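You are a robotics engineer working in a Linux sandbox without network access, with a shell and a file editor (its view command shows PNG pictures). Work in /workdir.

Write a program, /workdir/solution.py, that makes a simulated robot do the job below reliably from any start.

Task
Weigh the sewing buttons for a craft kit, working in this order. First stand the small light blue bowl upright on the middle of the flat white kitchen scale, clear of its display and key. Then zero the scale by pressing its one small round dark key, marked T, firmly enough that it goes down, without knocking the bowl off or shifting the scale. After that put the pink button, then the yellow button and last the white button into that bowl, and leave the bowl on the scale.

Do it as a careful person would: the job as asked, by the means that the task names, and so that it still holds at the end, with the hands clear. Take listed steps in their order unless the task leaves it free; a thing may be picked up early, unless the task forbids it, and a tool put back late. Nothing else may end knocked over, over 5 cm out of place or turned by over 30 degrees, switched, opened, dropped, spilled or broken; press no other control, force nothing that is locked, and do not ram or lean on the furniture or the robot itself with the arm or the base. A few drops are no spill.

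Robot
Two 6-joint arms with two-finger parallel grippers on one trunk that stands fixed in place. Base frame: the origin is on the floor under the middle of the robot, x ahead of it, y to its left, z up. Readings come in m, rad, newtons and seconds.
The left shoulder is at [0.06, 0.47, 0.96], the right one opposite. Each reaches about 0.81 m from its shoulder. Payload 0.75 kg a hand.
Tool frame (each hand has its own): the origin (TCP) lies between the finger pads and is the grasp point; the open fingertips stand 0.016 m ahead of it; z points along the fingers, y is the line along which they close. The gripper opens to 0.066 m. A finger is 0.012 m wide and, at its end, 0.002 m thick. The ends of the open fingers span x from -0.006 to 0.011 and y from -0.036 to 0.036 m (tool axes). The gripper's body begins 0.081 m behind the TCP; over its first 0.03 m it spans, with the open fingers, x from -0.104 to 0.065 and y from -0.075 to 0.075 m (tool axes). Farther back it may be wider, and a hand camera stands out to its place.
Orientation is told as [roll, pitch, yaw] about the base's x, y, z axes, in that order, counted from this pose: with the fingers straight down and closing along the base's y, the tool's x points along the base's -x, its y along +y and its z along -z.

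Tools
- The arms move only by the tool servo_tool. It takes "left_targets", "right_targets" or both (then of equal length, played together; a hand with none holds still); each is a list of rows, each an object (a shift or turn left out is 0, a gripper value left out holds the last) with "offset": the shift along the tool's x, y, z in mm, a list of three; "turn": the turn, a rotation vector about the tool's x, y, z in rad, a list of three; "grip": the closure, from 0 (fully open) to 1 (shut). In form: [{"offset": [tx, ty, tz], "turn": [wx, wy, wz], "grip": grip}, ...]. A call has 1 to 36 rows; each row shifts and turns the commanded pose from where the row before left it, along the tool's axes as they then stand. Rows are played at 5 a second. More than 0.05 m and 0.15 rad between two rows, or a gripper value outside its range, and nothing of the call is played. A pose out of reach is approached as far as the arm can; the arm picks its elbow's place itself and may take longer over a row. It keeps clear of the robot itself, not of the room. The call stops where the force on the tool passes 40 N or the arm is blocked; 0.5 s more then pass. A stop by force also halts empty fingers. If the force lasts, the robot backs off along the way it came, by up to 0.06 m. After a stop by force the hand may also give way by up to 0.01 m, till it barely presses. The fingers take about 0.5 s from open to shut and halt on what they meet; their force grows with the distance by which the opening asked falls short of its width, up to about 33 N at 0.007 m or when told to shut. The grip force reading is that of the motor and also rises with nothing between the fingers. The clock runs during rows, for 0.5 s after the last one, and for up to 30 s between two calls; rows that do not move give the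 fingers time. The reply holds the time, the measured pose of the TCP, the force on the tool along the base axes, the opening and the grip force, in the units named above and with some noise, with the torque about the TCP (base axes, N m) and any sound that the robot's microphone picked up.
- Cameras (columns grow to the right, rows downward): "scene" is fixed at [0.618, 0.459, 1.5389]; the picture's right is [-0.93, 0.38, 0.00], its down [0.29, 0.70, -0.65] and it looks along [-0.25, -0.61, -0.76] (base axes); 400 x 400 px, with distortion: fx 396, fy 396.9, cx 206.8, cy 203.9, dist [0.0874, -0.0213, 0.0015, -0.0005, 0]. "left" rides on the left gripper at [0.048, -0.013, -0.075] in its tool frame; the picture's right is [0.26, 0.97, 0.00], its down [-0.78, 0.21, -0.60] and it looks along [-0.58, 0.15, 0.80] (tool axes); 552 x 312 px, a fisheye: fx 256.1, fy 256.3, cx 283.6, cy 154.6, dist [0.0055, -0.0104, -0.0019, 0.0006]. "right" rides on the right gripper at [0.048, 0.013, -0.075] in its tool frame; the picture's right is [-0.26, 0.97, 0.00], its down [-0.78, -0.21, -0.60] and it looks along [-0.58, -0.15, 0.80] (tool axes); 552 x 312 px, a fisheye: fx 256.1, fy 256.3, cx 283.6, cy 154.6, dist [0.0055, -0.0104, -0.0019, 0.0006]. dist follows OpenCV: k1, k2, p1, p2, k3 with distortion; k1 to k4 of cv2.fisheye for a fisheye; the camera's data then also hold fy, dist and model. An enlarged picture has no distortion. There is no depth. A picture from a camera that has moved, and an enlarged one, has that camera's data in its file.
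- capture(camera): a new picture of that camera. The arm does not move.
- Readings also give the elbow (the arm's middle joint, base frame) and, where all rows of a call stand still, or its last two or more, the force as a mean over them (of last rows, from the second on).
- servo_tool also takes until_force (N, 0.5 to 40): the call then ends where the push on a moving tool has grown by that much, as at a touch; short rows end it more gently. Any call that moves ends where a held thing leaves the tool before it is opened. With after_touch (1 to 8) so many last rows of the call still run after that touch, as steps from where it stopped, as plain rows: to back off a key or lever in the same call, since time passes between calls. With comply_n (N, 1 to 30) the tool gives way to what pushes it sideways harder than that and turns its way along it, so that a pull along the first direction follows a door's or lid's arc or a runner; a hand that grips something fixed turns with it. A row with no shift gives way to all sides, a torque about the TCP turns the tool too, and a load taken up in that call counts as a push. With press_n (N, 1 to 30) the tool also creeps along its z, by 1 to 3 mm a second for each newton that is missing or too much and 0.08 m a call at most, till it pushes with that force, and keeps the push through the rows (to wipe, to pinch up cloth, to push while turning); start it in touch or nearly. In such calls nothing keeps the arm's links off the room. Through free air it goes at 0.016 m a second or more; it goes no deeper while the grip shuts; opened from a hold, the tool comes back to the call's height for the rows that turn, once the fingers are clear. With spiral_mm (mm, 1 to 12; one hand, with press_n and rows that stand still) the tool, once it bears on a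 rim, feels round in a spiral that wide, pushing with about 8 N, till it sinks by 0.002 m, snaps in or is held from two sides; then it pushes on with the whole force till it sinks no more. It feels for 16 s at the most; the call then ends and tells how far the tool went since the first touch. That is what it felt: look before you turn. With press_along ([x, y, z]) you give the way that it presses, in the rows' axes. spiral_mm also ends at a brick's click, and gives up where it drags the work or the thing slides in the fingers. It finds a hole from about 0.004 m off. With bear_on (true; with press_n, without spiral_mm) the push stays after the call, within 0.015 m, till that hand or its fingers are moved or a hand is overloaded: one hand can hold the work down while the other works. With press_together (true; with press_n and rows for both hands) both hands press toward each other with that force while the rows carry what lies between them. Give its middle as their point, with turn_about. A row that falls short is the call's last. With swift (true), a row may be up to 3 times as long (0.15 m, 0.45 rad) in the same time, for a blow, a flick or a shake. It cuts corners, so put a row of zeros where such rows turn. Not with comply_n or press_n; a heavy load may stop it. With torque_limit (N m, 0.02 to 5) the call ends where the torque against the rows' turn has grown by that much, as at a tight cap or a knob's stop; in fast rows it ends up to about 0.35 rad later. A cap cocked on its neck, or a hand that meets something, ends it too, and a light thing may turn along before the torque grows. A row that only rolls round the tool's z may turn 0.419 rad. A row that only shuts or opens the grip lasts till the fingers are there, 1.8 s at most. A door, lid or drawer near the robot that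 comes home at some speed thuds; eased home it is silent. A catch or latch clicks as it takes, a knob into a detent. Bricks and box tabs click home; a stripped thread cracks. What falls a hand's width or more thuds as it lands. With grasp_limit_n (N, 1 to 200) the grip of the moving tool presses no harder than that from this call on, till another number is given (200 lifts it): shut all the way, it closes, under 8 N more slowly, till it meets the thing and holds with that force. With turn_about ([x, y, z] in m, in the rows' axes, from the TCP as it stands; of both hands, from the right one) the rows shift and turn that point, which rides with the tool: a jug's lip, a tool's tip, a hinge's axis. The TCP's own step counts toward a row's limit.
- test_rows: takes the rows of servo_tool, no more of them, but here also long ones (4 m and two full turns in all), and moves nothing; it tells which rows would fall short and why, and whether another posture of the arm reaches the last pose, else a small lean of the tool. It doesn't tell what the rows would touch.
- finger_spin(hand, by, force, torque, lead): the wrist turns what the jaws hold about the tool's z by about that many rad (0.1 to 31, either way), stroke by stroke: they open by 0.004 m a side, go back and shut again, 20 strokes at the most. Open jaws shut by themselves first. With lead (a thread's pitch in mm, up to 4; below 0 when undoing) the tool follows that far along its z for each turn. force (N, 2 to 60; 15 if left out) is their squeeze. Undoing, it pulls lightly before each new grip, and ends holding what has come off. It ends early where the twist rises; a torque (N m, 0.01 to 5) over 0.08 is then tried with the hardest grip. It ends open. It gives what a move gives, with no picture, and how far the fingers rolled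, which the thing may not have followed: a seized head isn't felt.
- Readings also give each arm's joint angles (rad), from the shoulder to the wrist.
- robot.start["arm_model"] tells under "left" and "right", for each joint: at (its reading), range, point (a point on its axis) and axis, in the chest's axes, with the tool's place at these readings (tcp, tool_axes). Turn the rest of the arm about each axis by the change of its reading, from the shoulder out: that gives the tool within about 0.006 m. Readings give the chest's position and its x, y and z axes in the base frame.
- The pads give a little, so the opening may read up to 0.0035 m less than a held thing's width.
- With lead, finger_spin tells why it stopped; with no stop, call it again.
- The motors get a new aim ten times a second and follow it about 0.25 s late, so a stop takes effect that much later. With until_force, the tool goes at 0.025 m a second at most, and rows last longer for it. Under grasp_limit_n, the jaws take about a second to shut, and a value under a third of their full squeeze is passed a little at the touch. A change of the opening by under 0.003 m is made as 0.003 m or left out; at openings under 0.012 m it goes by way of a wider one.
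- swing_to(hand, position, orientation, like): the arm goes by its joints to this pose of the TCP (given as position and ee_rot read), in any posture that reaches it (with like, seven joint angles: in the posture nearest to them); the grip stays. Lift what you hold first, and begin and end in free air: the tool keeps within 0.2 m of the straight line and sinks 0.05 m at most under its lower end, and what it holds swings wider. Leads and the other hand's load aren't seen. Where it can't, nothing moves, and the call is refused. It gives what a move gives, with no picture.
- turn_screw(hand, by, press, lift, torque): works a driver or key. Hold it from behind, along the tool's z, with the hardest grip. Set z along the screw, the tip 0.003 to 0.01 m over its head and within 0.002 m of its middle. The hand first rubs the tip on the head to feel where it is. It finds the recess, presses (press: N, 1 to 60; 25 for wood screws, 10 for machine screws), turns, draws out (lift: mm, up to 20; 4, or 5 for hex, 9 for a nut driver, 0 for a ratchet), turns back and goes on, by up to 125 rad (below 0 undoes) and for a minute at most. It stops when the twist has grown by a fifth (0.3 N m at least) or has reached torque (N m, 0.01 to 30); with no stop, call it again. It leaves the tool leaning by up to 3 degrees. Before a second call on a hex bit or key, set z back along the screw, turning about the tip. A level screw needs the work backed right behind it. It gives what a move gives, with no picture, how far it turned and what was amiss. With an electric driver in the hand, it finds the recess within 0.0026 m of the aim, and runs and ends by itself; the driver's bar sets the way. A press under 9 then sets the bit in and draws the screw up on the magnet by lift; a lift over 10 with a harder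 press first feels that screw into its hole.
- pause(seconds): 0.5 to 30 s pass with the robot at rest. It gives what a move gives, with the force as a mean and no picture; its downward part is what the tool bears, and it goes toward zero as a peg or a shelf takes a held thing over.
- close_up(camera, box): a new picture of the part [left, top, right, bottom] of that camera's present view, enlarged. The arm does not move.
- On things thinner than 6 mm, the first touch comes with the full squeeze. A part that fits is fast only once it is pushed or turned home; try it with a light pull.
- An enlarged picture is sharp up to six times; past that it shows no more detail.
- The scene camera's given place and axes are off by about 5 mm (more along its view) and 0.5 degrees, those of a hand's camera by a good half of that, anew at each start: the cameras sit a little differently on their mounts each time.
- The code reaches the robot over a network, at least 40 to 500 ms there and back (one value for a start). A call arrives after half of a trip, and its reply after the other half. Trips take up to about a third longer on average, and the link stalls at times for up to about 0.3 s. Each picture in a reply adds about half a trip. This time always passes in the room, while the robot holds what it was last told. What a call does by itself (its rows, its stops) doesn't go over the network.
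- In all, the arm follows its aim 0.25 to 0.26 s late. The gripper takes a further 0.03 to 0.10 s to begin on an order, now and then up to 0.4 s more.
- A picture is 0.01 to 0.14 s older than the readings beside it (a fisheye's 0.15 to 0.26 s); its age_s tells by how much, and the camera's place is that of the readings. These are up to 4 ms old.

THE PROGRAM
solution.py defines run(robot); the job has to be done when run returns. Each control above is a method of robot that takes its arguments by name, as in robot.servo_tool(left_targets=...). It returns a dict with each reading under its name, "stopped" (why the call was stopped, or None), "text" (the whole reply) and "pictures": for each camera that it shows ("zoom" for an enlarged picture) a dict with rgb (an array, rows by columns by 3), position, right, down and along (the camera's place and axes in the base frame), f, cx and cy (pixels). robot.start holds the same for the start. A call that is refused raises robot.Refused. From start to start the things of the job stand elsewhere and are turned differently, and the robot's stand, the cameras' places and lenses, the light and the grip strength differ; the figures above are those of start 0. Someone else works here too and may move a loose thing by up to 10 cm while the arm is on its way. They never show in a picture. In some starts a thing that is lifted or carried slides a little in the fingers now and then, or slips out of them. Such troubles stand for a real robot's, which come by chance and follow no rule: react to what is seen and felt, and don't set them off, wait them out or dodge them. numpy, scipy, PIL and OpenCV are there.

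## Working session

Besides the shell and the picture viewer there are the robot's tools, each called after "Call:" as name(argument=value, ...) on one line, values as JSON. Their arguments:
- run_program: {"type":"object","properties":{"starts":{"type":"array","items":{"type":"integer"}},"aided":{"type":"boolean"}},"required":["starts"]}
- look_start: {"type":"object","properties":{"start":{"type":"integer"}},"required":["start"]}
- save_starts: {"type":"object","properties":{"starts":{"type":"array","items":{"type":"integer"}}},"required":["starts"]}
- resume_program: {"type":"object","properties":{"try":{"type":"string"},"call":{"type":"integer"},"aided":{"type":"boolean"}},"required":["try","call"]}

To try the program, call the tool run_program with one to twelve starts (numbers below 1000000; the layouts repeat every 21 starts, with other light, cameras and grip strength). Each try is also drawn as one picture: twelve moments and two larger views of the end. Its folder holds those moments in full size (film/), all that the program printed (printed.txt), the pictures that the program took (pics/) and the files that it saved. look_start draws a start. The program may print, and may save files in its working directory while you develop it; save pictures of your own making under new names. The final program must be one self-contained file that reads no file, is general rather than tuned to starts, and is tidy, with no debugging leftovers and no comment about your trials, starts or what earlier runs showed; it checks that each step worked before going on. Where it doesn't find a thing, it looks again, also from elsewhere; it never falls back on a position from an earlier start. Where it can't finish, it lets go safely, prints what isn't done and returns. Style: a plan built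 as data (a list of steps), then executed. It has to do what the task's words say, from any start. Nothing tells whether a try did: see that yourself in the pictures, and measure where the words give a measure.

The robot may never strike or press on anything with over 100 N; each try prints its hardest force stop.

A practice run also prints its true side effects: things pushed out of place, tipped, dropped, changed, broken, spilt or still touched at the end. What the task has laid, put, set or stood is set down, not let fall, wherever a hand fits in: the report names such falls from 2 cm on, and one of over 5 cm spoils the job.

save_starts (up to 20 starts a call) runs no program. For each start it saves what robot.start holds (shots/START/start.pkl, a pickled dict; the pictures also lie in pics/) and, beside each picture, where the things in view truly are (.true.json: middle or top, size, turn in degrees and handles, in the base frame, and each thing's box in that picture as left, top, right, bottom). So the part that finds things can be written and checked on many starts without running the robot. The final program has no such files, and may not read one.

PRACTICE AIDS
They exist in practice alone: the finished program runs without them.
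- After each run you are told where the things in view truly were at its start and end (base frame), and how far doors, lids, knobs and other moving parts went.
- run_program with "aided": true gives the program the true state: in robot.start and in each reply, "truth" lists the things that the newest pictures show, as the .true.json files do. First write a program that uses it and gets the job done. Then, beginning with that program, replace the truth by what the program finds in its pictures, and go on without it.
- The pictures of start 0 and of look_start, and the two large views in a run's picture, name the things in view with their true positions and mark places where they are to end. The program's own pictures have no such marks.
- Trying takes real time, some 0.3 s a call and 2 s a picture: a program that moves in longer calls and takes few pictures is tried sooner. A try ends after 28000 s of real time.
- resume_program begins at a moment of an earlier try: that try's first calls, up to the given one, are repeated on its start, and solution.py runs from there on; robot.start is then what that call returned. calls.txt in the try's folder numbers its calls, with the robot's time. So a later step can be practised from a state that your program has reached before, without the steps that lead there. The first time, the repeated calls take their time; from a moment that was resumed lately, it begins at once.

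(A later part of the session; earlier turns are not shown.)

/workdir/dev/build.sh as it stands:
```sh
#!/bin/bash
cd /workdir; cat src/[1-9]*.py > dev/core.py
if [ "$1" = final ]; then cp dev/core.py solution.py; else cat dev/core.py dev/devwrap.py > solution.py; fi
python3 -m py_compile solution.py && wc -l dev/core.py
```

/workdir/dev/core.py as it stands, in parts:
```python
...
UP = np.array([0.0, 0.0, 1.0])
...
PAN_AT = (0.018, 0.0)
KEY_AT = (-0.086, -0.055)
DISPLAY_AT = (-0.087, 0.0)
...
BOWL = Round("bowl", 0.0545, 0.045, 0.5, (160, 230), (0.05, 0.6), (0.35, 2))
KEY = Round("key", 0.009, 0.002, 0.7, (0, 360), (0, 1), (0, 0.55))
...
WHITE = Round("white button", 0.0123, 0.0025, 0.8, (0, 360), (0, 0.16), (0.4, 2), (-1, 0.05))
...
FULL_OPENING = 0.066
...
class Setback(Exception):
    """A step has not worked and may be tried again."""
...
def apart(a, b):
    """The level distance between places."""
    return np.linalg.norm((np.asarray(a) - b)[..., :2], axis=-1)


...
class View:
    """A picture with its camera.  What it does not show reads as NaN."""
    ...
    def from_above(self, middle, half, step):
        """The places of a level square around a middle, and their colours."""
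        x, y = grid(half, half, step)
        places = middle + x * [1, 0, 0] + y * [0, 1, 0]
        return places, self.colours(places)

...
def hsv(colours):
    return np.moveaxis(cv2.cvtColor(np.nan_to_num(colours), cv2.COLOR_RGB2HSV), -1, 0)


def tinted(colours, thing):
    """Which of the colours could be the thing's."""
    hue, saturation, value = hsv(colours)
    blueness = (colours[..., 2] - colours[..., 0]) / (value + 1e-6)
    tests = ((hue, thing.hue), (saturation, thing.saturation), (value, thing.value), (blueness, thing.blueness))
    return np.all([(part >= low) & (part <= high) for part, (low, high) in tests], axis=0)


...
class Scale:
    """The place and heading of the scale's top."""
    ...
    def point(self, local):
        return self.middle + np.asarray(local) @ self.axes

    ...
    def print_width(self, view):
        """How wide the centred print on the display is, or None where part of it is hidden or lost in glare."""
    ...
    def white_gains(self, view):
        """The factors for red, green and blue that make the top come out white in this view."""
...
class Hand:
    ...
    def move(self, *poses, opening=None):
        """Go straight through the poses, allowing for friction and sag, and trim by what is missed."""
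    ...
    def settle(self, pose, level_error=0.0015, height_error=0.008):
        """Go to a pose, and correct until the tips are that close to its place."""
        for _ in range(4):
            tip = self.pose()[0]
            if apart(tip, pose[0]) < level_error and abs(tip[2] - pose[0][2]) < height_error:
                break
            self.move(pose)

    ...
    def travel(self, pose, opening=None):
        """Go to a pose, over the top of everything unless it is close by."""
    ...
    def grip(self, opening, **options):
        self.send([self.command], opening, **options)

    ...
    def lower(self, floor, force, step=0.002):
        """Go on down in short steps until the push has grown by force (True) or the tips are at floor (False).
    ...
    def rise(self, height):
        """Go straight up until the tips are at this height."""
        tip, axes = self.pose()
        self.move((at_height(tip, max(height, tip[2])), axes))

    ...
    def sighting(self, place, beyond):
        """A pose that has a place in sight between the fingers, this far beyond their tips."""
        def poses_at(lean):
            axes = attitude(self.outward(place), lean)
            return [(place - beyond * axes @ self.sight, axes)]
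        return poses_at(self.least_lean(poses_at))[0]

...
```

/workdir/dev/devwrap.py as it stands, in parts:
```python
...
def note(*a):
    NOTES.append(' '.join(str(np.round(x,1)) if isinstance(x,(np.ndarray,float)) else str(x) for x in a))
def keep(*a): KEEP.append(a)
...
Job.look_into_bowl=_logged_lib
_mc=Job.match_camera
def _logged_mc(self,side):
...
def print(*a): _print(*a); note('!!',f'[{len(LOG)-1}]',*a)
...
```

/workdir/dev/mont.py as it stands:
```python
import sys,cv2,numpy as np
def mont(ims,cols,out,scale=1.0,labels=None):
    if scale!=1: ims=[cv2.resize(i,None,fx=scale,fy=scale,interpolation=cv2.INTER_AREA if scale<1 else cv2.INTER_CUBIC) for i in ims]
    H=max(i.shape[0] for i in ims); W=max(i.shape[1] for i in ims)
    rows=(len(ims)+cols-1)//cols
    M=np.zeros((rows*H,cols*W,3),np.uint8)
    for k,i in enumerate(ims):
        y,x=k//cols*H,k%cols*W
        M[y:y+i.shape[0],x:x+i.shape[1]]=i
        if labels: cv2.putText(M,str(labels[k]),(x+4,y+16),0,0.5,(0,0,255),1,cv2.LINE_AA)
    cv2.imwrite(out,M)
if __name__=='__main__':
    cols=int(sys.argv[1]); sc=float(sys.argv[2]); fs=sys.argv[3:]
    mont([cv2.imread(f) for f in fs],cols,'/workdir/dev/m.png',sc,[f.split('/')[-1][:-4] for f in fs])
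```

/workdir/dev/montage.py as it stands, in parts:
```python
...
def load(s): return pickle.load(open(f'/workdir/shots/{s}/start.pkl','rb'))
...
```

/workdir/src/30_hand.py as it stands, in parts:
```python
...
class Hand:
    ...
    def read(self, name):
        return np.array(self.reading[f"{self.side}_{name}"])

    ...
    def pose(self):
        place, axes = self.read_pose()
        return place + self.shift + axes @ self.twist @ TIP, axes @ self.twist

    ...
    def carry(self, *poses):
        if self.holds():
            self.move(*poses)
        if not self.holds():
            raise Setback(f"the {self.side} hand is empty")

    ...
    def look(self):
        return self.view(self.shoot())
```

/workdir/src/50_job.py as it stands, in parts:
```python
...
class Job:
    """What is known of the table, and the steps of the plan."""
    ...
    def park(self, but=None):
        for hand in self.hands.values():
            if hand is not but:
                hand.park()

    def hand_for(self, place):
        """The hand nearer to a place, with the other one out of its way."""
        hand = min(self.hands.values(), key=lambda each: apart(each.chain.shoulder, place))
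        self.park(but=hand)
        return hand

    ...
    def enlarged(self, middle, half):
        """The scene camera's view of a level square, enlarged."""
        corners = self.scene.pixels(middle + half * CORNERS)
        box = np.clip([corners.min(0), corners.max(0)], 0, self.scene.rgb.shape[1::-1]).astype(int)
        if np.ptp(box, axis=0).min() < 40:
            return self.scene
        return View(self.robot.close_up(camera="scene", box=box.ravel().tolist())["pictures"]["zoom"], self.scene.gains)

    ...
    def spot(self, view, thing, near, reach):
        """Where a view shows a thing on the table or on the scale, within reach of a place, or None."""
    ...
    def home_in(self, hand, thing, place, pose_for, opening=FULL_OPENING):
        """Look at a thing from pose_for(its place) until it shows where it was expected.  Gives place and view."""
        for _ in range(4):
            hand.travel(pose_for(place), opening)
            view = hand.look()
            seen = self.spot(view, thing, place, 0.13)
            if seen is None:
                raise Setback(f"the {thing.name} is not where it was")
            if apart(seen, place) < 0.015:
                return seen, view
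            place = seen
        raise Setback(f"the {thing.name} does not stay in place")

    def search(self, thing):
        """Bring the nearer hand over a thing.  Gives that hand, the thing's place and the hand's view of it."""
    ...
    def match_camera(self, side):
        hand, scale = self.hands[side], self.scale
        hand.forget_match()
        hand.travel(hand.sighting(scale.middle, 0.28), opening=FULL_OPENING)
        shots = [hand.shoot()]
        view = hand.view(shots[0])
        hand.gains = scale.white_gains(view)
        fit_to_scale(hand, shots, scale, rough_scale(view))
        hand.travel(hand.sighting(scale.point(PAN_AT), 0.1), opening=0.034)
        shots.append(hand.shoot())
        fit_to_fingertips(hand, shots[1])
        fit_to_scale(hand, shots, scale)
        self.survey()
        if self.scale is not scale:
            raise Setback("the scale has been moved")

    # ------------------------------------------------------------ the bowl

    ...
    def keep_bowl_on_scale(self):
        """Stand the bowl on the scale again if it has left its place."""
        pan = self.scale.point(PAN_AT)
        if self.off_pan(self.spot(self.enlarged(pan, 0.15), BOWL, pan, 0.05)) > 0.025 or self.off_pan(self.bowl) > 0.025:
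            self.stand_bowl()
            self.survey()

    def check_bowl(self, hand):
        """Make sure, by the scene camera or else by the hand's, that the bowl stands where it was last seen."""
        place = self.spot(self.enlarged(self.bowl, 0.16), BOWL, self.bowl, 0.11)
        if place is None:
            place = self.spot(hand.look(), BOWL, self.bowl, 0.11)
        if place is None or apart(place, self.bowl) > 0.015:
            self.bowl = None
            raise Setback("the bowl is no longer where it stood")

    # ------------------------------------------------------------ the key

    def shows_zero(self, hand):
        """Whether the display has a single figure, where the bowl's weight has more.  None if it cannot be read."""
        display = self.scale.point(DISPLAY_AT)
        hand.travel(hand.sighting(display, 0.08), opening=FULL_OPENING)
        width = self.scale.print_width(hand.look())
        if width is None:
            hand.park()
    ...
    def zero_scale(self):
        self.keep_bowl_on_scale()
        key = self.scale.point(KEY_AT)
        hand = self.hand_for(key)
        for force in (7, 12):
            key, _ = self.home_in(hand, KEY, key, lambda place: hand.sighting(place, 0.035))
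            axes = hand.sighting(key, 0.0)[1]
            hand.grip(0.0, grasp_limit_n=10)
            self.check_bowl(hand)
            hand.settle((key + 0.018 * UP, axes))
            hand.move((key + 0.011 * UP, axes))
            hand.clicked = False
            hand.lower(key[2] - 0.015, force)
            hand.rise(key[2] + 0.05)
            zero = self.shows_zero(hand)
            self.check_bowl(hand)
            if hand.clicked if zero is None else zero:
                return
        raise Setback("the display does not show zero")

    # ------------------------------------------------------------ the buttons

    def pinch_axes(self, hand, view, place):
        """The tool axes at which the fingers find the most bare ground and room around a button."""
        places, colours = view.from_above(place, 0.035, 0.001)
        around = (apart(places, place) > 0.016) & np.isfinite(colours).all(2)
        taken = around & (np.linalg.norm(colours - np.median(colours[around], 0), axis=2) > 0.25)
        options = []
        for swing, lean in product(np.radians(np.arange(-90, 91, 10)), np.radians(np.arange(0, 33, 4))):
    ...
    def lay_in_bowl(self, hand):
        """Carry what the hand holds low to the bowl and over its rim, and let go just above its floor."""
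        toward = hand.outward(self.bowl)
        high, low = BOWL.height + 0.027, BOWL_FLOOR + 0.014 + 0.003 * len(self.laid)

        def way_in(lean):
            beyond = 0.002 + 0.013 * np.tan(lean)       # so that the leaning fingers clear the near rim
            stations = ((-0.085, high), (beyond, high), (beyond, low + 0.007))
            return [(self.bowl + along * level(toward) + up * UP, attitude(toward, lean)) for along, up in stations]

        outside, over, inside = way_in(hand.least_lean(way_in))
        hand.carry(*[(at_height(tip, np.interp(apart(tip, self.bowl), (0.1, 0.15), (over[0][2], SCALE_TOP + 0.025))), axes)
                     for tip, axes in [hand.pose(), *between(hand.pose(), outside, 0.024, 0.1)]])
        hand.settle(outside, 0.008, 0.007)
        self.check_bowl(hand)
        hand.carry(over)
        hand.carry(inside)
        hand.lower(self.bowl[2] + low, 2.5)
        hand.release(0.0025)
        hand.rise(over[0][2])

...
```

View /workdir/dev/m.png

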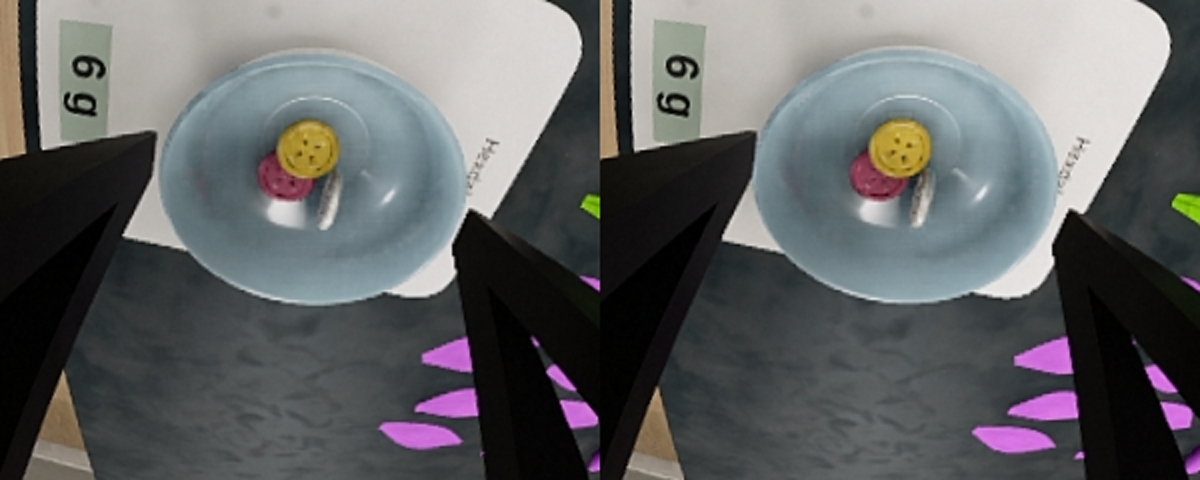

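Call:
run_program(starts=[6,18,19,20,16], aided=true)

```text
start 6: the program ran to its end; ended at 382 s after 231 calls; force stops 0; side effects: none; picture: runs/014_start6/film.png
truly, at the start (base frame, m): small bowl middle [0.653, -0.186, 0.783], turned -178.0 degrees; kitchen scale pan top [0.529, 0.034, 0.778], turned -45.0 degrees; kitchen scale tare button middle [0.494, -0.078, 0.779], slid to -0.0 (shut 0.0, open 0.002); button middle [0.483, 0.272, 0.762], turned -49.0 degrees; button middle [0.488, 0.167, 0.762], turned 58.0 degrees; button middle [0.286, 0.104, 0.762], turned -28.0 degrees; kitchen scale middle [0.516, 0.021, 0.769], turned -45.0 degrees; light green florist tape middle [0.53, 0.318, 0.766], turned -45.0 degrees; crepe leaf middle [0.654, 0.23, 0.762], its own corners [[0.63, 0.192, 0.763], [0.686, 0.24, 0.764], [0.667, 0.261, 0.763], [0.614, 0.21, 0.763]], 100% lying open; florist wire middle [0.612, 0.322, 0.761]; florist wire middle [0.626, 0.307, 0.761]
truly, at the end (base frame, m): small bowl middle [0.531, 0.035, 0.801], turned -162.0 degrees; kitchen scale pan top [0.529, 0.034, 0.778], turned -45.0 degrees; kitchen scale tare button middle [0.494, -0.078, 0.779], slid to -0.0 (shut 0.0, open 0.002); button middle [0.541, 0.028, 0.787], turned -69.0 degrees; button middle [0.488, 0.167, 0.762], turned 58.0 degrees; button middle [0.286, 0.104, 0.762], turned -28.0 degrees; light green florist tape middle [0.53, 0.318, 0.766], turned -45.0 degrees; gift note middle [0.622, 0.41, 0.761], its own corners [[0.61, 0.359, 0.76], [0.674, 0.422, 0.76], [0.635, 0.461, 0.76], [0.571, 0.398, 0.76]], 100% lying open; florist wire middle [0.612, 0.322, 0.761]; florist wire middle [0.626, 0.307, 0.761]; florist wire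 middle [0.641, 0.292, 0.761]
truly, parts that move: kitchen scale tare button slides from 0 (shut) to 2 (open) mm: -0 at the start, -0 to 2 on the way, -0 at the end
put the yellow button into the bowl: the bowl is no longer where it stood
put the yellow button into the bowl: the bowl is no longer where it stood
put the yellow button into the bowl: the bowl is no longer where it stood
put the yellow button into the bowl: the bowl is no longer where it stood
put the yellow button into the bowl: the bowl is no longer where it stood
put the yellow button into the bowl: the bowl is no longer where it stood
put the yellow button into the bowl: the bowl is no longer where it stood
put the yellow button into the bowl: the bowl is no longer where it stood
not done: put the yellow button into the bowl; put the white button into the bowl; leave the bowl on the scale

start 18: the program ran to its end; ended at 347 s after 163 calls; force stops 0; side effects: none; picture: runs/014_start18/film.png
truly, at the start (base frame, m): small bowl middle [0.706, -0.18, 0.783], turned 172.0 degrees; kitchen scale pan top [0.529, -0.037, 0.778], turned -45.0 degrees; kitchen scale tare button middle [0.494, -0.149, 0.779], slid to -0.0 (shut 0.0, open 0.002); button middle [0.421, 0.132, 0.762], turned 102.0 degrees; button middle [0.448, 0.063, 0.762], turned 172.0 degrees; button middle [0.309, 0.03, 0.762], turned 115.0 degrees; kitchen scale middle [0.516, -0.049, 0.769], turned -45.0 degrees; light green florist tape middle [0.53, 0.247, 0.766], turned -45.0 degrees; florist wire middle [0.612, 0.251, 0.761]; florist wire middle [0.626, 0.236, 0.761]; crepe leaf middle [0.654, 0.159, 0.762], its own corners [[0.63, 0.121, 0.763], [0.686, 0.169, 0.764], [0.667, 0.19, 0.763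], [0.614, 0.14, 0.763]], 100% lying open; florist wire middle [0.641, 0.221, 0.761]
truly, at the end (base frame, m): small bowl middle [0.534, -0.041, 0.801], turned -177.0 degrees; kitchen scale pan top [0.529, -0.037, 0.778], turned -45.0 degrees; kitchen scale tare button middle [0.494, -0.149, 0.779], slid to -0.0 (shut 0.0, open 0.002); button middle [0.421, 0.132, 0.762], turned 102.0 degrees; button middle [0.448, 0.063, 0.762], turned 172.0 degrees; button middle [0.309, 0.03, 0.762], turned 115.0 degrees; light green florist tape middle [0.53, 0.247, 0.766], turned -45.0 degrees; gift note middle [0.622, 0.339, 0.761], its own corners [[0.61, 0.288, 0.76], [0.674, 0.352, 0.76], [0.635, 0.391, 0.76], [0.571, 0.327, 0.76]], 100% lying open; florist wire middle [0.612, 0.251, 0.761]
truly, parts that move: kitchen scale tare button slides from 0 (shut) to 2 (open) mm: -0 at the start, -0 to -0 on the way, -0 at the end
zero the scale: the bowl is no longer where it stood
zero the scale: the bowl is no longer where it stood
zero the scale: the bowl is no longer where it stood
zero the scale: the bowl is no longer where it stood
zero the scale: the bowl is no longer where it stood
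zero the scale: the bowl is no longer where it stood
zero the scale: the bowl is no longer where it stood
zero the scale: the bowl is no longer where it stood
not done: zero the scale; put the pink button into the bowl; put the yellow button into the bowl; put the white button into the bowl; leave the bowl on the scale

start 19: the program ran to its end; ended at 481 s after 227 calls; force stops 0; side effects: none; picture: runs/014_start19/film.png
truly, at the start (base frame, m): small bowl middle [0.694, -0.16, 0.783], turned -154.0 degrees; kitchen scale pan top [0.529, 0.034, 0.778], turned -45.0 degrees; kitchen scale tare button middle [0.494, -0.078, 0.779], slid to -0.0 (shut 0.0, open 0.002); button middle [0.503, 0.183, 0.762], turned 173.0 degrees; button middle [0.423, 0.092, 0.762], turned -56.0 degrees; button middle [0.296, 0.132, 0.762], turned 135.0 degrees; light green florist tape middle [0.53, 0.318, 0.766], turned -45.0 degrees; kitchen scale middle [0.516, 0.021, 0.769], turned -45.0 degrees; florist wire middle [0.611, 0.322, 0.761]; florist wire middle [0.626, 0.307, 0.761]; crepe leaf middle [0.654, 0.23, 0.762], its own corners [[0.63, 0.192, 0.763], [0.686, 0.24, 0.764], [0.667, 0.261, 0.763], [0.614, 0.211, 0.763]], 100% lying open; florist wire middle [0.641, 0.292, 0.761]; crepe leaf middle [0.689, 0.195, 0.762], its own corners [[0.669, 0.155, 0.763], [0.721, 0.208, 0.764], [0.7, 0.227, 0.763], [0.651, 0.172, 0.763]], 100% lying open; gift note middle [0.622, 0.41, 0.761], its own corners [[0.61, 0.359, 0.76], [0.673, 0.423, 0.76], [0.634, 0.462, 0.76], [0.571, 0.398, 0.76]], 100% lying open; crepe petal middle [0.718, 0.12, 0.761], its own corners [[0.709, 0.093, 0.762], [0.742, 0.117, 0.762], [0.72, 0.144, 0.762], [0.69, 0.117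, 0.761]], 100% lying open
truly, at the end (base frame, m): small bowl middle [0.53, 0.036, 0.801], turned -133.0 degrees; kitchen scale pan top [0.529, 0.034, 0.778], turned -45.0 degrees; kitchen scale tare button middle [0.494, -0.078, 0.779], slid to -0.0 (shut 0.0, open 0.002); button middle [0.539, 0.031, 0.787], turned 162.0 degrees; button middle [0.423, 0.092, 0.762], turned -56.0 degrees; button middle [0.296, 0.132, 0.762], turned 135.0 degrees; light green florist tape middle [0.53, 0.318, 0.766], turned -45.0 degrees; gift note middle [0.622, 0.41, 0.761], its own corners [[0.61, 0.359, 0.76], [0.673, 0.423, 0.76], [0.634, 0.462, 0.76], [0.571, 0.398, 0.76]], 100% lying open; florist wire middle [0.611, 0.322, 0.761]; florist wire middle [0.626, 0.307, 0.761]; florist wire middle [0.641, 0.292, 0.761]
truly, parts that move: kitchen scale tare button slides from 0 (shut) to 2 (open) mm: -0 at the start, -0 to 2 on the way, -0 at the end
put the yellow button into the bowl: the bowl is no longer where it stood
put the yellow button into the bowl: the bowl is no longer where it stood
put the yellow button into the bowl: the bowl is no longer where it stood
put the yellow button into the bowl: the bowl is no longer where it stood
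put the yellow button into the bowl: the bowl is no longer where it stood
put the yellow button into the bowl: the bowl is no longer where it stood
put the yellow button into the bowl: the bowl is no longer where it stood
put the yellow button into the bowl: the bowl is no longer where it stood
not done: put the yellow button into the bowl; put the white button into the bowl; leave the bowl on the scale

start 20: the program ran to its end; ended at 258 s after 158 calls; force stops 0; side effects: none; picture: runs/014_start20/film.png
truly, at the start (base frame, m): small bowl middle [0.677, -0.29, 0.783], turned -30.0 degrees; kitchen scale pan top [0.529, -0.037, 0.778], turned -45.0 degrees; kitchen scale tare button middle [0.494, -0.149, 0.779], slid to -0.0 (shut 0.0, open 0.002); button middle [0.453, 0.089, 0.762], turned 85.0 degrees; button middle [0.383, 0.135, 0.762], turned -1.0 degrees; button middle [0.33, 0.006, 0.762], turned -117.0 degrees; kitchen scale middle [0.516, -0.049, 0.769], turned -45.0 degrees; light green florist tape middle [0.53, 0.247, 0.766], turned -45.0 degrees
truly, at the end (base frame, m): small bowl middle [0.537, -0.037, 0.801], turned -1.0 degrees; kitchen scale pan top [0.529, -0.037, 0.778], turned -45.0 degrees; kitchen scale tare button middle [0.494, -0.149, 0.779], slid to -0.0 (shut 0.0, open 0.002); button middle [0.547, -0.046, 0.787], turned 82.0 degrees; button middle [0.543, -0.049, 0.791], turned -1.0 degrees; button middle [0.546, -0.046, 0.795], turned -98.0 degrees; light green florist tape middle [0.53, 0.247, 0.766], turned -45.0 degrees; florist wire middle [0.612, 0.251, 0.761]; florist wire middle [0.626, 0.236, 0.761]
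truly, parts that move: kitchen scale tare button slides from 0 (shut) to 2 (open) mm: -0 at the start, -0 to 2 on the way, -0 at the end
done

start 16: the program ran to its end; ended at 232 s after 155 calls; force stops 0; side effects: none; picture: runs/014_start16/film.png
truly, at the start (base frame, m): small bowl middle [0.611, -0.162, 0.783], turned -74.0 degrees; kitchen scale pan top [0.529, 0.034, 0.778], turned -45.0 degrees; kitchen scale tare button middle [0.494, -0.078, 0.779], slid to -0.0 (shut 0.0, open 0.002); button middle [0.501, 0.217, 0.762], turned -37.0 degrees; button middle [0.393, 0.132, 0.762], turned -101.0 degrees; button middle [0.349, 0.066, 0.762], turned 113.0 degrees; kitchen scale middle [0.516, 0.021, 0.769], turned -45.0 degrees; light green florist tape middle [0.53, 0.318, 0.766], turned -45.0 degrees; crepe leaf middle [0.654, 0.23, 0.762], its own corners [[0.63, 0.192, 0.763], [0.686, 0.24, 0.764], [0.667, 0.261, 0.763], [0.614, 0.211, 0.763]], 100% lying open; florist wire middle [0.611, 0.322, 0.761]; florist wire middle [0.626, 0.307, 0.761]; florist wire middle [0.641, 0.292, 0.761]; crepe leaf middle [0.689, 0.195, 0.762], its own corners [[0.669, 0.155, 0.763], [0.721, 0.208, 0.764], [0.7, 0.227, 0.763], [0.651, 0.172, 0.763]], 100% lying open
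truly, at the end (base frame, m): small bowl middle [0.528, 0.033, 0.801], turned -57.0 degrees; kitchen scale pan top [0.529, 0.034, 0.778], turned -45.0 degrees; kitchen scale tare button middle [0.494, -0.078, 0.779], slid to -0.0 (shut 0.0, open 0.002); button middle [0.533, 0.028, 0.787], turned -48.0 degrees; button middle [0.538, 0.022, 0.791], turned -102.0 degrees; button middle [0.536, 0.026, 0.795], turned 124.0 degrees; light green florist tape middle [0.53, 0.318, 0.766], turned -45.0 degrees; gift note middle [0.622, 0.41, 0.761], its own corners [[0.61, 0.359, 0.76], [0.673, 0.423, 0.76], [0.634, 0.462, 0.76], [0.571, 0.398, 0.76]], 100% lying open; florist wire middle [0.611, 0.322, 0.761]; florist wire middle [0.626, 0.307, 0.761]; florist wire middle [0.641, 0.292, 0.761]
truly, parts that move: kitchen scale tare button slides from 0 (shut) to 2 (open) mm: -0 at the start, -0 to 2 on the way, -0 at the end
done
```

```bash
cd /workdir && python3 - <<'EOF'
import pickle,sys,numpy as np,cv2,re
sys.path.insert(0,'/workdir/dev')
from mont import mont
ims=[]
for s in (6,18,19):
    d=f'/workdir/runs/014_start{s}'
    LOG,KEEP=pickle.load(open(d+'/log.pkl','rb')); N=open(d+'/notes.txt').read().split('\n')
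    k=[i for i,l in enumerate(N) if l.startswith('!!')][0]; print('\n'.join(N[k-5:k+1]))
    c=int(re.search(r'\[(\d+)\]',N[k]).group(1))
    for j in (c-1,c):
        im=list(LOG[j][2]['pictures'].values())[0]['rgb'][...,::-1]; ims.append(cv2.resize(im,(int(im.shape[1]*312/im.shape[0]),312)))
rows=[np.hstack(ims[i:i+2]) for i in (0,2,4)]; w=max(r.shape[1] for r in rows)
cv2.imwrite('/workdir/dev/m.png',np.vstack([np.pad(r,((0,0),(0,w-r.shape[1]),(0,0))) for r in rows]))
EOF
```

```text
  [108] find yellow button near [485.9 171.9 760. ] 130.0 -> [-1.3 -0.5  2.4]
  [109] find bowl near [531.2  37.6 778. ] 110.0 -> None
  [109] find bowl near [531.2  37.6 760. ] 110.0 -> None
  [110] find bowl near [531.2  37.6 778. ] 110.0 -> None
  [110] find bowl near [531.2  37.6 760. ] 110.0 -> None
!! [110] put the yellow button into the bowl: the bowl is no longer where it stood
  [50] grip 0.0 -> 0.0 gf 0.1 F 2.7
  [51] find bowl near [554.5 -43.2 778. ] 110.0 -> None
  [51] find bowl near [554.5 -43.2 760. ] 110.0 -> None
  [52] find bowl near [554.5 -43.2 778. ] 110.0 -> None
  [52] find bowl near [554.5 -43.2 760. ] 110.0 -> None
!! [52] zero the scale: the bowl is no longer where it stood
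  [111] find yellow button near [412.2  91.6 760. ] 130.0 -> [-0.3 -0.3  2.7]
  [112] find bowl near [521.1  35.  778. ] 110.0 -> None
  [112] find bowl near [521.1  35.  760. ] 110.0 -> None
  [113] find bowl near [521.1  35.  778. ] 110.0 -> None
  [113] find bowl near [521.1  35.  760. ] 110.0 -> [ 1.6  2.9 -8.4]
!! [113] put the yellow button into the bowl: the bowl is no longer where it stood
```

View /workdir/dev/m.png

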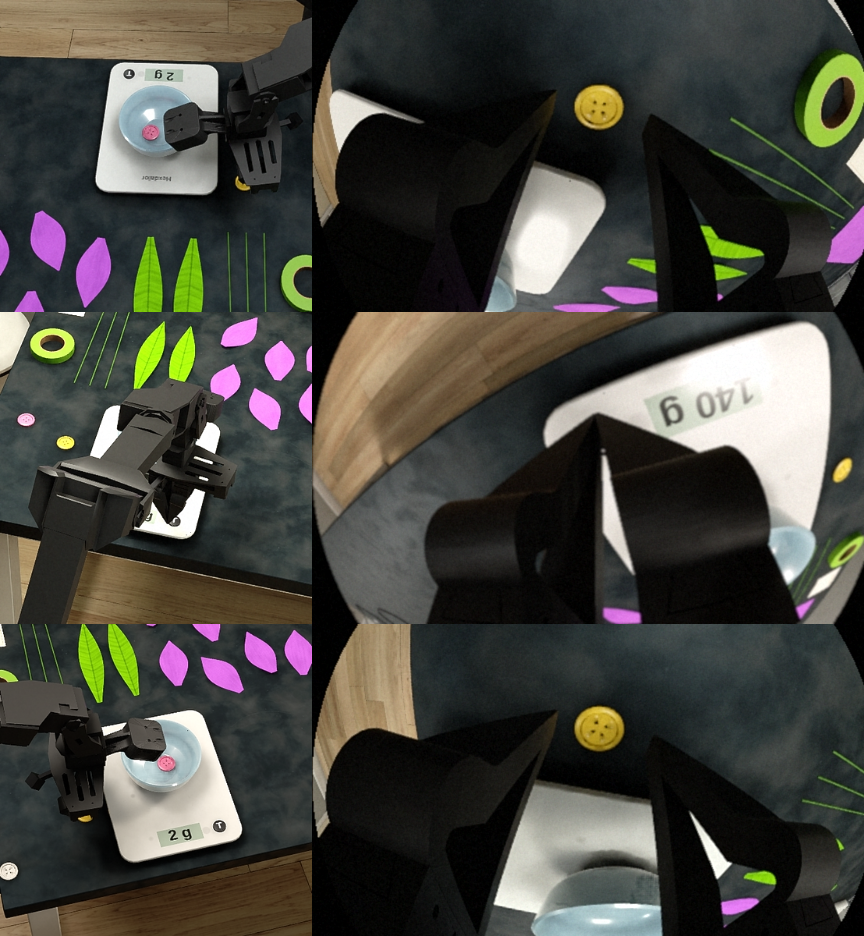

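```bash
cd /workdir && python3 - <<'EOF'
def rep(a,b):
    global s
    assert s.count(a)==1,(a,s.count(a)); s=s.replace(a,b)
p='src/50_job.py'; s=open(p).read()
a=s.index('    def check_bowl'); b=s.index('    # ------------------------------------------------------------ the key')
s=s[:a]+'''    def check_bowl(self, hand):
        place = self.spot(self.enlarged(self.bowl, 0.16), BOWL, self.bowl, 0.11)
        view = hand.look()
        keep('check', len(LOG)-1, view.origin, view.axes, view.gains, self.bowl, hand.pose(), hand.read('width'))
        place = self.spot(view, BOWL, self.bowl, 0.11)

'''+s[b:]
rep('''        hand.carry(over)
''','''        hand.carry(over)
        self.check_bowl(hand)
''')
rep('''        self.check_bowl(hand)
        for _ in range(4):''','''        for _ in range(4):''')
open(p,'w').write(s)
EOF
dev/build.sh
```

```text
999 dev/core.py
```

Call:
run_program(starts=[18,19], aided=true)

```text
start 18: the program ran to its end; ended at 301 s after 178 calls; force stops 0; side effects: none; picture: runs/015_start18/film.png
truly, at the start (base frame, m): small bowl middle [0.706, -0.18, 0.783], turned 172.0 degrees; kitchen scale pan top [0.529, -0.037, 0.778], turned -45.0 degrees; kitchen scale tare button middle [0.494, -0.149, 0.779], slid to -0.0 (shut 0.0, open 0.002); button middle [0.421, 0.132, 0.762], turned 102.0 degrees; button middle [0.448, 0.063, 0.762], turned 172.0 degrees; button middle [0.309, 0.03, 0.762], turned 115.0 degrees; kitchen scale middle [0.516, -0.049, 0.769], turned -45.0 degrees; light green florist tape middle [0.53, 0.247, 0.766], turned -45.0 degrees; florist wire middle [0.612, 0.251, 0.761]; florist wire middle [0.626, 0.236, 0.761]; crepe leaf middle [0.654, 0.159, 0.762], its own corners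 [[0.63, 0.121, 0.763], [0.686, 0.169, 0.764], [0.667, 0.19, 0.763], [0.614, 0.14, 0.763]], 100% lying open; florist wire middle [0.641, 0.221, 0.761]
truly, at the end (base frame, m): small bowl middle [0.533, -0.04, 0.801], turned -177.0 degrees; kitchen scale pan top [0.529, -0.037, 0.778], turned -45.0 degrees; kitchen scale tare button middle [0.494, -0.149, 0.779], slid to -0.0 (shut 0.0, open 0.002); button middle [0.544, -0.047, 0.787], turned 102.0 degrees; button middle [0.544, -0.046, 0.791], turned 173.0 degrees; button middle [0.55, -0.05, 0.795], turned 133.0 degrees; light green florist tape middle [0.53, 0.247, 0.766], turned -45.0 degrees; gift note middle [0.622, 0.339, 0.761], its own corners [[0.61, 0.288, 0.76], [0.674, 0.352, 0.76], [0.635, 0.391, 0.76], [0.571, 0.327, 0.76]], 100% lying open; florist wire middle [0.612, 0.251, 0.761]
truly, parts that move: kitchen scale tare button slides from 0 (shut) to 2 (open) mm: -0 at the start, -0 to 2 on the way, -0 at the end
put the white button into the bowl: the white button does not show in the bowl
done

start 19: the program ran to its end; ended at 327 s after 176 calls; force stops 0; side effects: none; picture: runs/015_start19/film.png
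truly, at the start (base frame, m): small bowl middle [0.694, -0.16, 0.783], turned -154.0 degrees; kitchen scale pan top [0.529, 0.034, 0.778], turned -45.0 degrees; kitchen scale tare button middle [0.494, -0.078, 0.779], slid to -0.0 (shut 0.0, open 0.002); button middle [0.503, 0.183, 0.762], turned 173.0 degrees; button middle [0.423, 0.092, 0.762], turned -56.0 degrees; button middle [0.296, 0.132, 0.762], turned 135.0 degrees; light green florist tape middle [0.53, 0.318, 0.766], turned -45.0 degrees; kitchen scale middle [0.516, 0.021, 0.769], turned -45.0 degrees; florist wire middle [0.611, 0.322, 0.761]; florist wire middle [0.626, 0.307, 0.761]; crepe leaf middle [0.654, 0.23, 0.762], its own corners [[0.63, 0.192, 0.763], [0.686, 0.24, 0.764], [0.667, 0.261, 0.763], [0.614, 0.211, 0.763]], 100% lying open; florist wire middle [0.641, 0.292, 0.761]; crepe leaf middle [0.689, 0.195, 0.762], its own corners [[0.669, 0.155, 0.763], [0.721, 0.208, 0.764], [0.7, 0.227, 0.763], [0.651, 0.172, 0.763]], 100% lying open; gift note middle [0.622, 0.41, 0.761], its own corners [[0.61, 0.359, 0.76], [0.673, 0.423, 0.76], [0.634, 0.462, 0.76], [0.571, 0.398, 0.76]], 100% lying open; crepe petal middle [0.718, 0.12, 0.761], its own corners [[0.709, 0.093, 0.762], [0.742, 0.117, 0.762], [0.72, 0.144, 0.762], [0.69, 0.117, 0.761]], 100% lying open
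truly, at the end (base frame, m): small bowl middle [0.531, 0.035, 0.801], turned -132.0 degrees; kitchen scale pan top [0.529, 0.034, 0.778], turned -45.0 degrees; kitchen scale tare button middle [0.494, -0.078, 0.779], slid to -0.0 (shut 0.0, open 0.002); button middle [0.537, 0.03, 0.787], turned 162.0 degrees; button middle [0.532, 0.033, 0.791], turned -56.0 degrees; button middle [0.538, 0.03, 0.795], turned 149.0 degrees; light green florist tape middle [0.53, 0.318, 0.766], turned -45.0 degrees; gift note middle [0.622, 0.41, 0.761], its own corners [[0.61, 0.359, 0.76], [0.673, 0.423, 0.76], [0.634, 0.462, 0.76], [0.571, 0.398, 0.76]], 100% lying open; florist wire middle [0.611, 0.322, 0.761]; florist wire middle [0.626, 0.307, 0.761]; florist wire middle [0.641, 0.292, 0.761]
truly, parts that move: kitchen scale tare button slides from 0 (shut) to 2 (open) mm: -0 at the start, -0 to 2 on the way, -0 at the end
done
```

```bash
cd /workdir && python3 - <<'EOF'
import pickle,sys,numpy as np,cv2,re
sys.path.insert(0,'/workdir/dev')
from mont import mont
ims=[];lab=[]
for s in (18,19):
    d=f'/workdir/runs/015_start{s}'
    LOG,KEEP=pickle.load(open(d+'/log.pkl','rb')); N=open(d+'/notes.txt').read().split('\n')
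    ks=[k for k in KEEP if k[0]=='check']
    for k in ks: print(s,k[1],'scene',[l.split('->')[1] for l in N if f'[{k[1]-1}] find' in l],'hand',[l.split('->')[1] for l in N if f'[{k[1]}] find' in l])
    for k in (ks[1],ks[4],ks[5]):
        ims.append(list(LOG[k[1]][2]['pictures'].values())[0]['rgb'][...,::-1].copy()); lab.append(f'{s} {k[1]}')
mont(ims,3,'/workdir/dev/m.png',1,lab)
EOF
```

```text
18 48 scene [' None', ' None'] hand [' None', ' None']
18 64 scene [' None', ' None'] hand [' [-2.9 -2.3  1.5]']
18 91 scene [' [ 2.1 -0.1  0.2]'] hand [' None', ' None']
18 94 scene [' [ 3.2  3.4 -0.4]'] hand [' [-0.2 -0.9  2. ]']
18 124 scene [' [ 0.8  6.1 -0.4]'] hand [' None', ' None']
18 127 scene [' [ 1.3  7.4 -0.1]'] hand [' [ 8.5 -3.7  0.2]']
18 157 scene [' [ 1.2  6.2 -0.3]'] hand [' None', ' None']
18 160 scene [' [ 1.5  6.7 -0.2]'] hand [' [-1.8  2.2  2. ]']
19 51 scene [' [-0.1 -1.5  0.2]'] hand [' None', ' None']
19 74 scene [' None', ' None'] hand [' [-0.5 -1.2  1.6]']
19 95 scene [' [ 2.  -0.1 -1. ]'] hand [' None', ' None']
19 98 scene [' None', ' None'] hand [' [10.3 -1.5 -1.6]']
19 128 scene [' [ 1.8  1.5 -0.8]'] hand [' None', ' None']
19 131 scene [' None', ' None'] hand [' [-0.6  0.7  1. ]']
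19 160 scene [' [ 2.1  1.7 -0.8]'] hand [' None', ' [ 44.5 -23.6  -0.6]']
19 163 scene [' None', ' None'] hand [' [ 9.5  0.6 -1.6]']
```

View /workdir/dev/m.png

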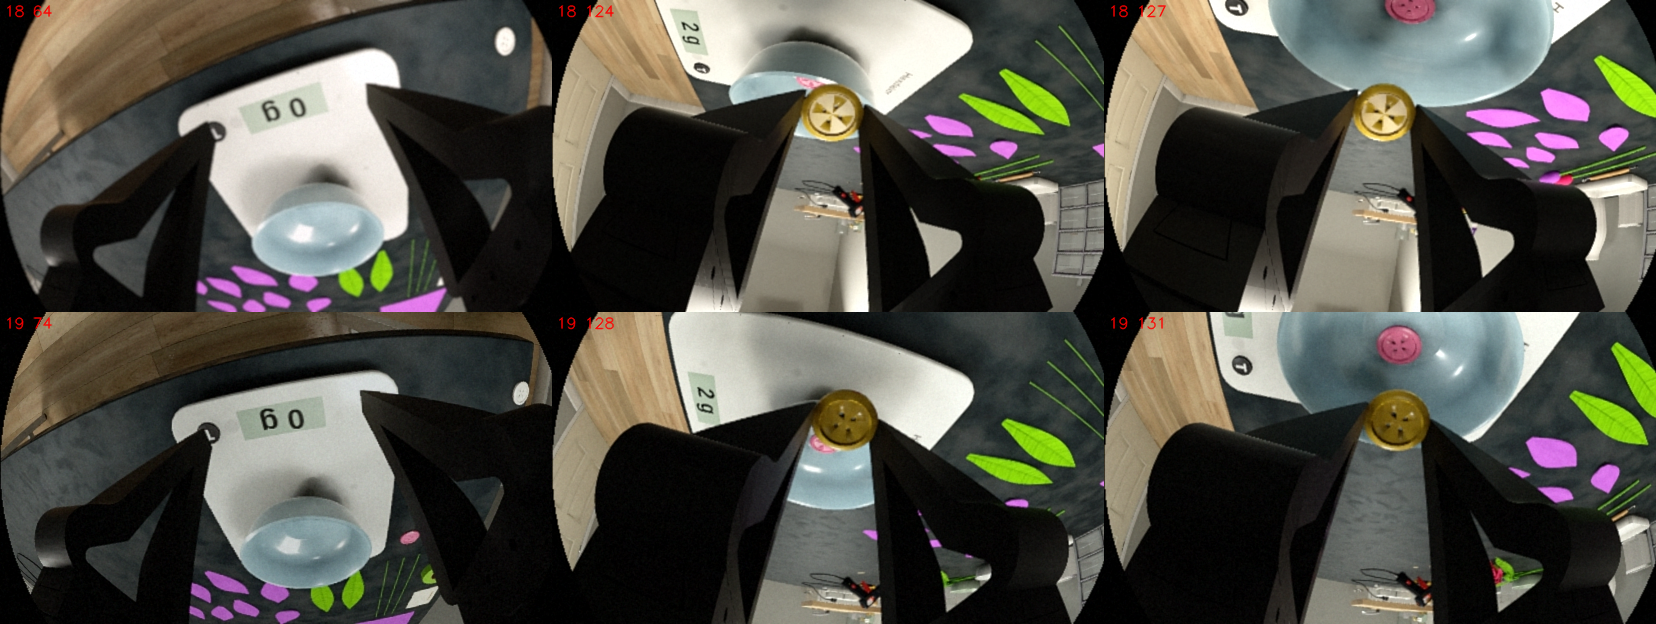

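```bash
cd /workdir && python3 - <<'EOF'
def rep(a,b):
    global s
    assert s.count(a)==1,(a,s.count(a)); s=s.replace(a,b)
p='src/50_job.py'; s=open(p).read()
a=s.index('    def check_bowl'); b=s.index('    # ------------------------------------------------------------ the buttons')
s=s[:a]+'''    def check_bowl(self, view):
        """Give up the bowl's place if a view shows the bowl elsewhere, or the bare scale there."""
        place = self.spot(view, BOWL, self.bowl, 0.11)
        colours = view.from_above(self.bowl + BOWL.height * UP, 0.032, 0.002)[1]
        bare = tinted(colours, WHITE).mean()
        if bare > 0.3 if place is None else apart(place, self.bowl) > 0.025:
            self.bowl = None
            raise Setback("the bowl has been moved")

    # ------------------------------------------------------------ the key

    def look_at_display(self, hand):
        """The hand's view of the display, with the bowl still in its place behind it."""
        hand.travel(hand.sighting(self.scale.point(DISPLAY_AT), 0.08), opening=FULL_OPENING)
        view = hand.look()
        self.check_bowl(view)
        return view

    def shows_zero(self, hand):
        """Whether the display has a single figure, where the bowl's weight has more.  None if it cannot be read."""
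        width = self.scale.print_width(self.look_at_display(hand))
        if width is None:
            hand.park()
            width = self.scale.print_width(self.enlarged(self.scale.point(DISPLAY_AT), 0.08))
        return None if width is None else width < 0.036

    def zero_scale(self):
        self.keep_bowl_on_scale()
        key = self.scale.point(KEY_AT)
        hand = self.hand_for(key)
        self.look_at_display(hand)
        for force in (7, 12):
            key, _ = self.home_in(hand, KEY, key, lambda place: hand.sighting(place, 0.035))
            axes = hand.sighting(key, 0.0)[1]
            hand.grip(0.0, grasp_limit_n=10)
            hand.settle((key + 0.018 * UP, axes))
            hand.move((key + 0.011 * UP, axes))
            hand.clicked = False
            hand.lower(key[2] - 0.015, force)
            hand.rise(key[2] + 0.05)
            zero = self.shows_zero(hand)
            if hand.clicked if zero is None else zero:
                return
        raise Setback("the display does not show zero")

'''+s[b:]
rep('''        self.check_bowl(hand)
        hand.carry(over)
        self.check_bowl(hand)
''','''        hand.carry(over)
        self.check_bowl(hand.look())
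''')
rep('''has been moved")
        for _ in range(4):''','''has been moved")
        self.check_bowl(self.enlarged(self.bowl, 0.16))
        for _ in range(4):''')
open(p,'w').write(s)
p='dev/devwrap.py'; s=open(p).read()
rep("_mc=Job.match_camera","""_cb=Job.check_bowl
def _logged_cb(self,view):
    keep('check', len(LOG)-1, view.origin, view.axes, view.gains, self.bowl)
    note(f'  [{len(LOG)-1}] bare',float(100*tinted(view.from_above(self.bowl + BOWL.height * UP, 0.032, 0.002)[1],WHITE).mean())); _cb(self,view)
Job.check_bowl=_logged_cb
_mc=Job.match_camera""")
open(p,'w').write(s)
EOF
dev/build.sh; python3 - <<'EOF'
import pickle,sys,numpy as np,cv2,re,glob
sys.path.insert(0,'/workdir/dev')
from core import *
for d in sorted(glob.glob('/workdir/runs/015*')+glob.glob('/workdir/runs/014*')):
    LOG,KEEP=pickle.load(open(d+'/log.pkl','rb'))
    out=[]
    for k in [k for k in KEEP if k[0]=='check']:
        v=View(list(LOG[k[1]][2]['pictures'].values())[0],k[4]); v.origin,v.axes=k[2],k[3]
        out.append(round(100*tinted(v.from_above(k[5]+BOWL.height*UP,0.032,0.002)[1],WHITE).mean()))
    sc=[k for k in KEEP if k[0]=='scale'][-1]; scale=Scale(*sc[1][:2],sc[2]); g=None; o2=[]
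    for n,kk,r in LOG:
        if n=='capture' and kk['camera']=='scene': g=scale.white_gains(View(r['pictures']['scene']))
        if n=='close_up':
            v=View(r['pictures']['zoom'],g); o2.append(round(100*tinted(v.from_above(scale.point(PAN_AT)+BOWL.height*UP,0.032,0.002)[1],WHITE).mean()))
    print(d[-11:],'hand',out,'scene',o2)
EOF
```

```text
1006 dev/core.py
014_start16 hand [] scene [24, 22, 22, 23, 22, 13, 13, 14, 12, 13, 14, 14, 24]
014_start18 hand [] scene [15, 1, 13, 0, 13, 0, 13, 11, 0, 14, 13, 1, 15, 13, 0, 13, 0, 12, 10, 1]
014_start19 hand [] scene [22, 31, 24, 44, 35, 29, 27, 24, 26, 21, 28, 23, 28, 21, 26, 22, 28, 23, 26, 22, 28, 20]
014_start20 hand [] scene [23, 23, 27, 22, 15, 12, 16, 17, 12, 17, 17, 13, 21]
/014_start6 hand [] scene [36, 21, 22, 29, 29, 16, 18, 17, 19, 18, 18, 19, 19, 19, 19, 18, 19, 19, 18, 18, 19, 19, 19, 19, 19, 19, 20, 19, 16]
015_start18 hand [0, 5, 5, 0, 1, 0, 50, 1] scene [18, 1, 21, 53, 53, 42, 3, 43, 33, 3, 37, 29, 3, 39, 38]
015_start19 hand [0, 5, 1, 0, 1, 0, 3, 11] scene [23, 31, 25, 41, 26, 23, 28, 22, 21, 30, 27, 24, 29]
```

```bash
cd /workdir && cat > dev/bare.py <<'EOF'
import pickle,sys,numpy as np,cv2,re,glob
sys.path.insert(0,'/workdir/dev')
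from core import *
def f(v,p):
    c=v.from_above(p+BOWL.height*UP,0.032,0.002)[1]; br=hsv(c)[2]>0.4; bl=tinted(c,BOWL)
    return f'{100*bl.mean():.0f}/{100*(br&~bl).mean():.0f}'
for d in sorted(sum((glob.glob(f'/workdir/runs/{a}*') for a in sys.argv[1:]),[])):
    LOG,KEEP=pickle.load(open(d+'/log.pkl','rb'))
    out=[]
    for k in [k for k in KEEP if k[0]=='check']:
        v=View(list(LOG[k[1]][2]['pictures'].values())[0],k[4]); v.origin,v.axes=k[2],k[3]
        out.append(f(v,k[5]))
    sc=[k for k in KEEP if k[0]=='scale'][-1]; scale=Scale(*sc[1][:2],sc[2]); g=None; o2=[]
    for n,kk,r in LOG:
        if n=='capture' and kk['camera']=='scene': g=scale.white_gains(View(r['pictures']['scene']))
        if n=='close_up': o2.append(f(View(r['pictures']['zoom'],g),scale.point(PAN_AT)))
    print(d[-11:],'check',*out,'| scene',*o2[:13])
EOF
python3 dev/bare.py 014 015
```

```text
014_start16 check | scene 76/24 79/21 78/22 77/23 78/22 87/13 76/24 75/25 77/23 72/28 72/28 72/28 71/29
014_start18 check | scene 85/15 0/1 87/13 0/0 87/13 0/0 87/13 89/11 0/0 86/14 87/13 0/1 85/15
014_start19 check | scene 78/22 69/31 17/24 56/44 65/35 71/29 61/39 26/38 62/38 28/35 60/40 26/37 59/41
014_start20 check | scene 77/23 77/23 73/27 78/22 85/15 88/12 83/17 82/18 87/13 78/22 78/22 82/18 79/21
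/014_start6 check | scene 61/39 76/24 75/25 70/30 71/29 84/16 70/30 45/29 70/30 71/29 43/29 70/30 70/30
015_start18 check 12/0 95/5 8/60 80/3 2/64 78/6 22/50 76/5 | scene 82/18 0/1 6/21 47/53 47/53 58/42 75/4 54/46 64/36 66/8 56/44 63/37 68/11
015_start19 check 4/0 95/5 68/3 65/8 70/6 58/16 68/5 61/19 | scene 77/23 69/31 17/25 59/41 74/26 40/29 60/40 65/35 31/33 55/45 57/41 19/37 63/35
```

```bash
cd /workdir && python3 - <<'EOF'
def rep(a,b):
    global s
    assert s.count(a)==1,(a,s.count(a)); s=s.replace(a,b)
p='src/50_job.py'; s=open(p).read()
a=s.index('    def check_bowl'); b=s.index('    # ------------------------------------------------------------ the key')
s=s[:a]+'''    def check_bowl(self, view, may_be_hidden=False):
        """Give up the bowl's place if a view shows the bowl elsewhere, or too little of its colour there."""
        place = self.spot(view, BOWL, self.bowl, 0.11)
        if place is not None:
            stands = apart(place, self.bowl) < 0.025
        else:
            colours = view.from_above(self.bowl + BOWL.height * UP, 0.032, 0.002)[1]
            stands = may_be_hidden or tinted(colours, BOWL).mean() > 0.35
        if not stands:
            self.bowl = None
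            raise Setback("the bowl has been moved")

'''+s[b:]
rep("self.check_bowl(self.enlarged(self.bowl, 0.16))","self.check_bowl(self.enlarged(self.bowl, 0.16), may_be_hidden=True)")
open(p,'w').write(s)
p='dev/devwrap.py'; s=open(p).read()
rep("def _logged_cb(self,view):","def _logged_cb(self,view,**k):"); rep("_cb(self,view)\n","_cb(self,view,**k)\n"); rep("[1],WHITE).mean()","[1],BOWL).mean()"); rep("] bare'","] blue'")
open(p,'w').write(s)
EOF
dev/build.sh; python3 - <<'EOF'
import pickle,sys,numpy as np,cv2
LOG,KEEP=pickle.load(open('/workdir/runs/015_start18/log.pkl','rb'))
ks=[k for k in KEEP if k[0]=='inbowl']; print([k[1] for k in ks])
ims=[list(LOG[k[1]][2]['pictures'].values())[0]['rgb'][...,::-1] for k in ks[-2:]]
cv2.imwrite('/workdir/dev/m.png',cv2.resize(np.hstack([i[20:260,130:430] for i in ims]),None,fx=2,fy=2,interpolation=cv2.INTER_CUBIC))
EOF
```

```text
1009 dev/core.py
[40, 73, 103, 137, 169, 175]
```

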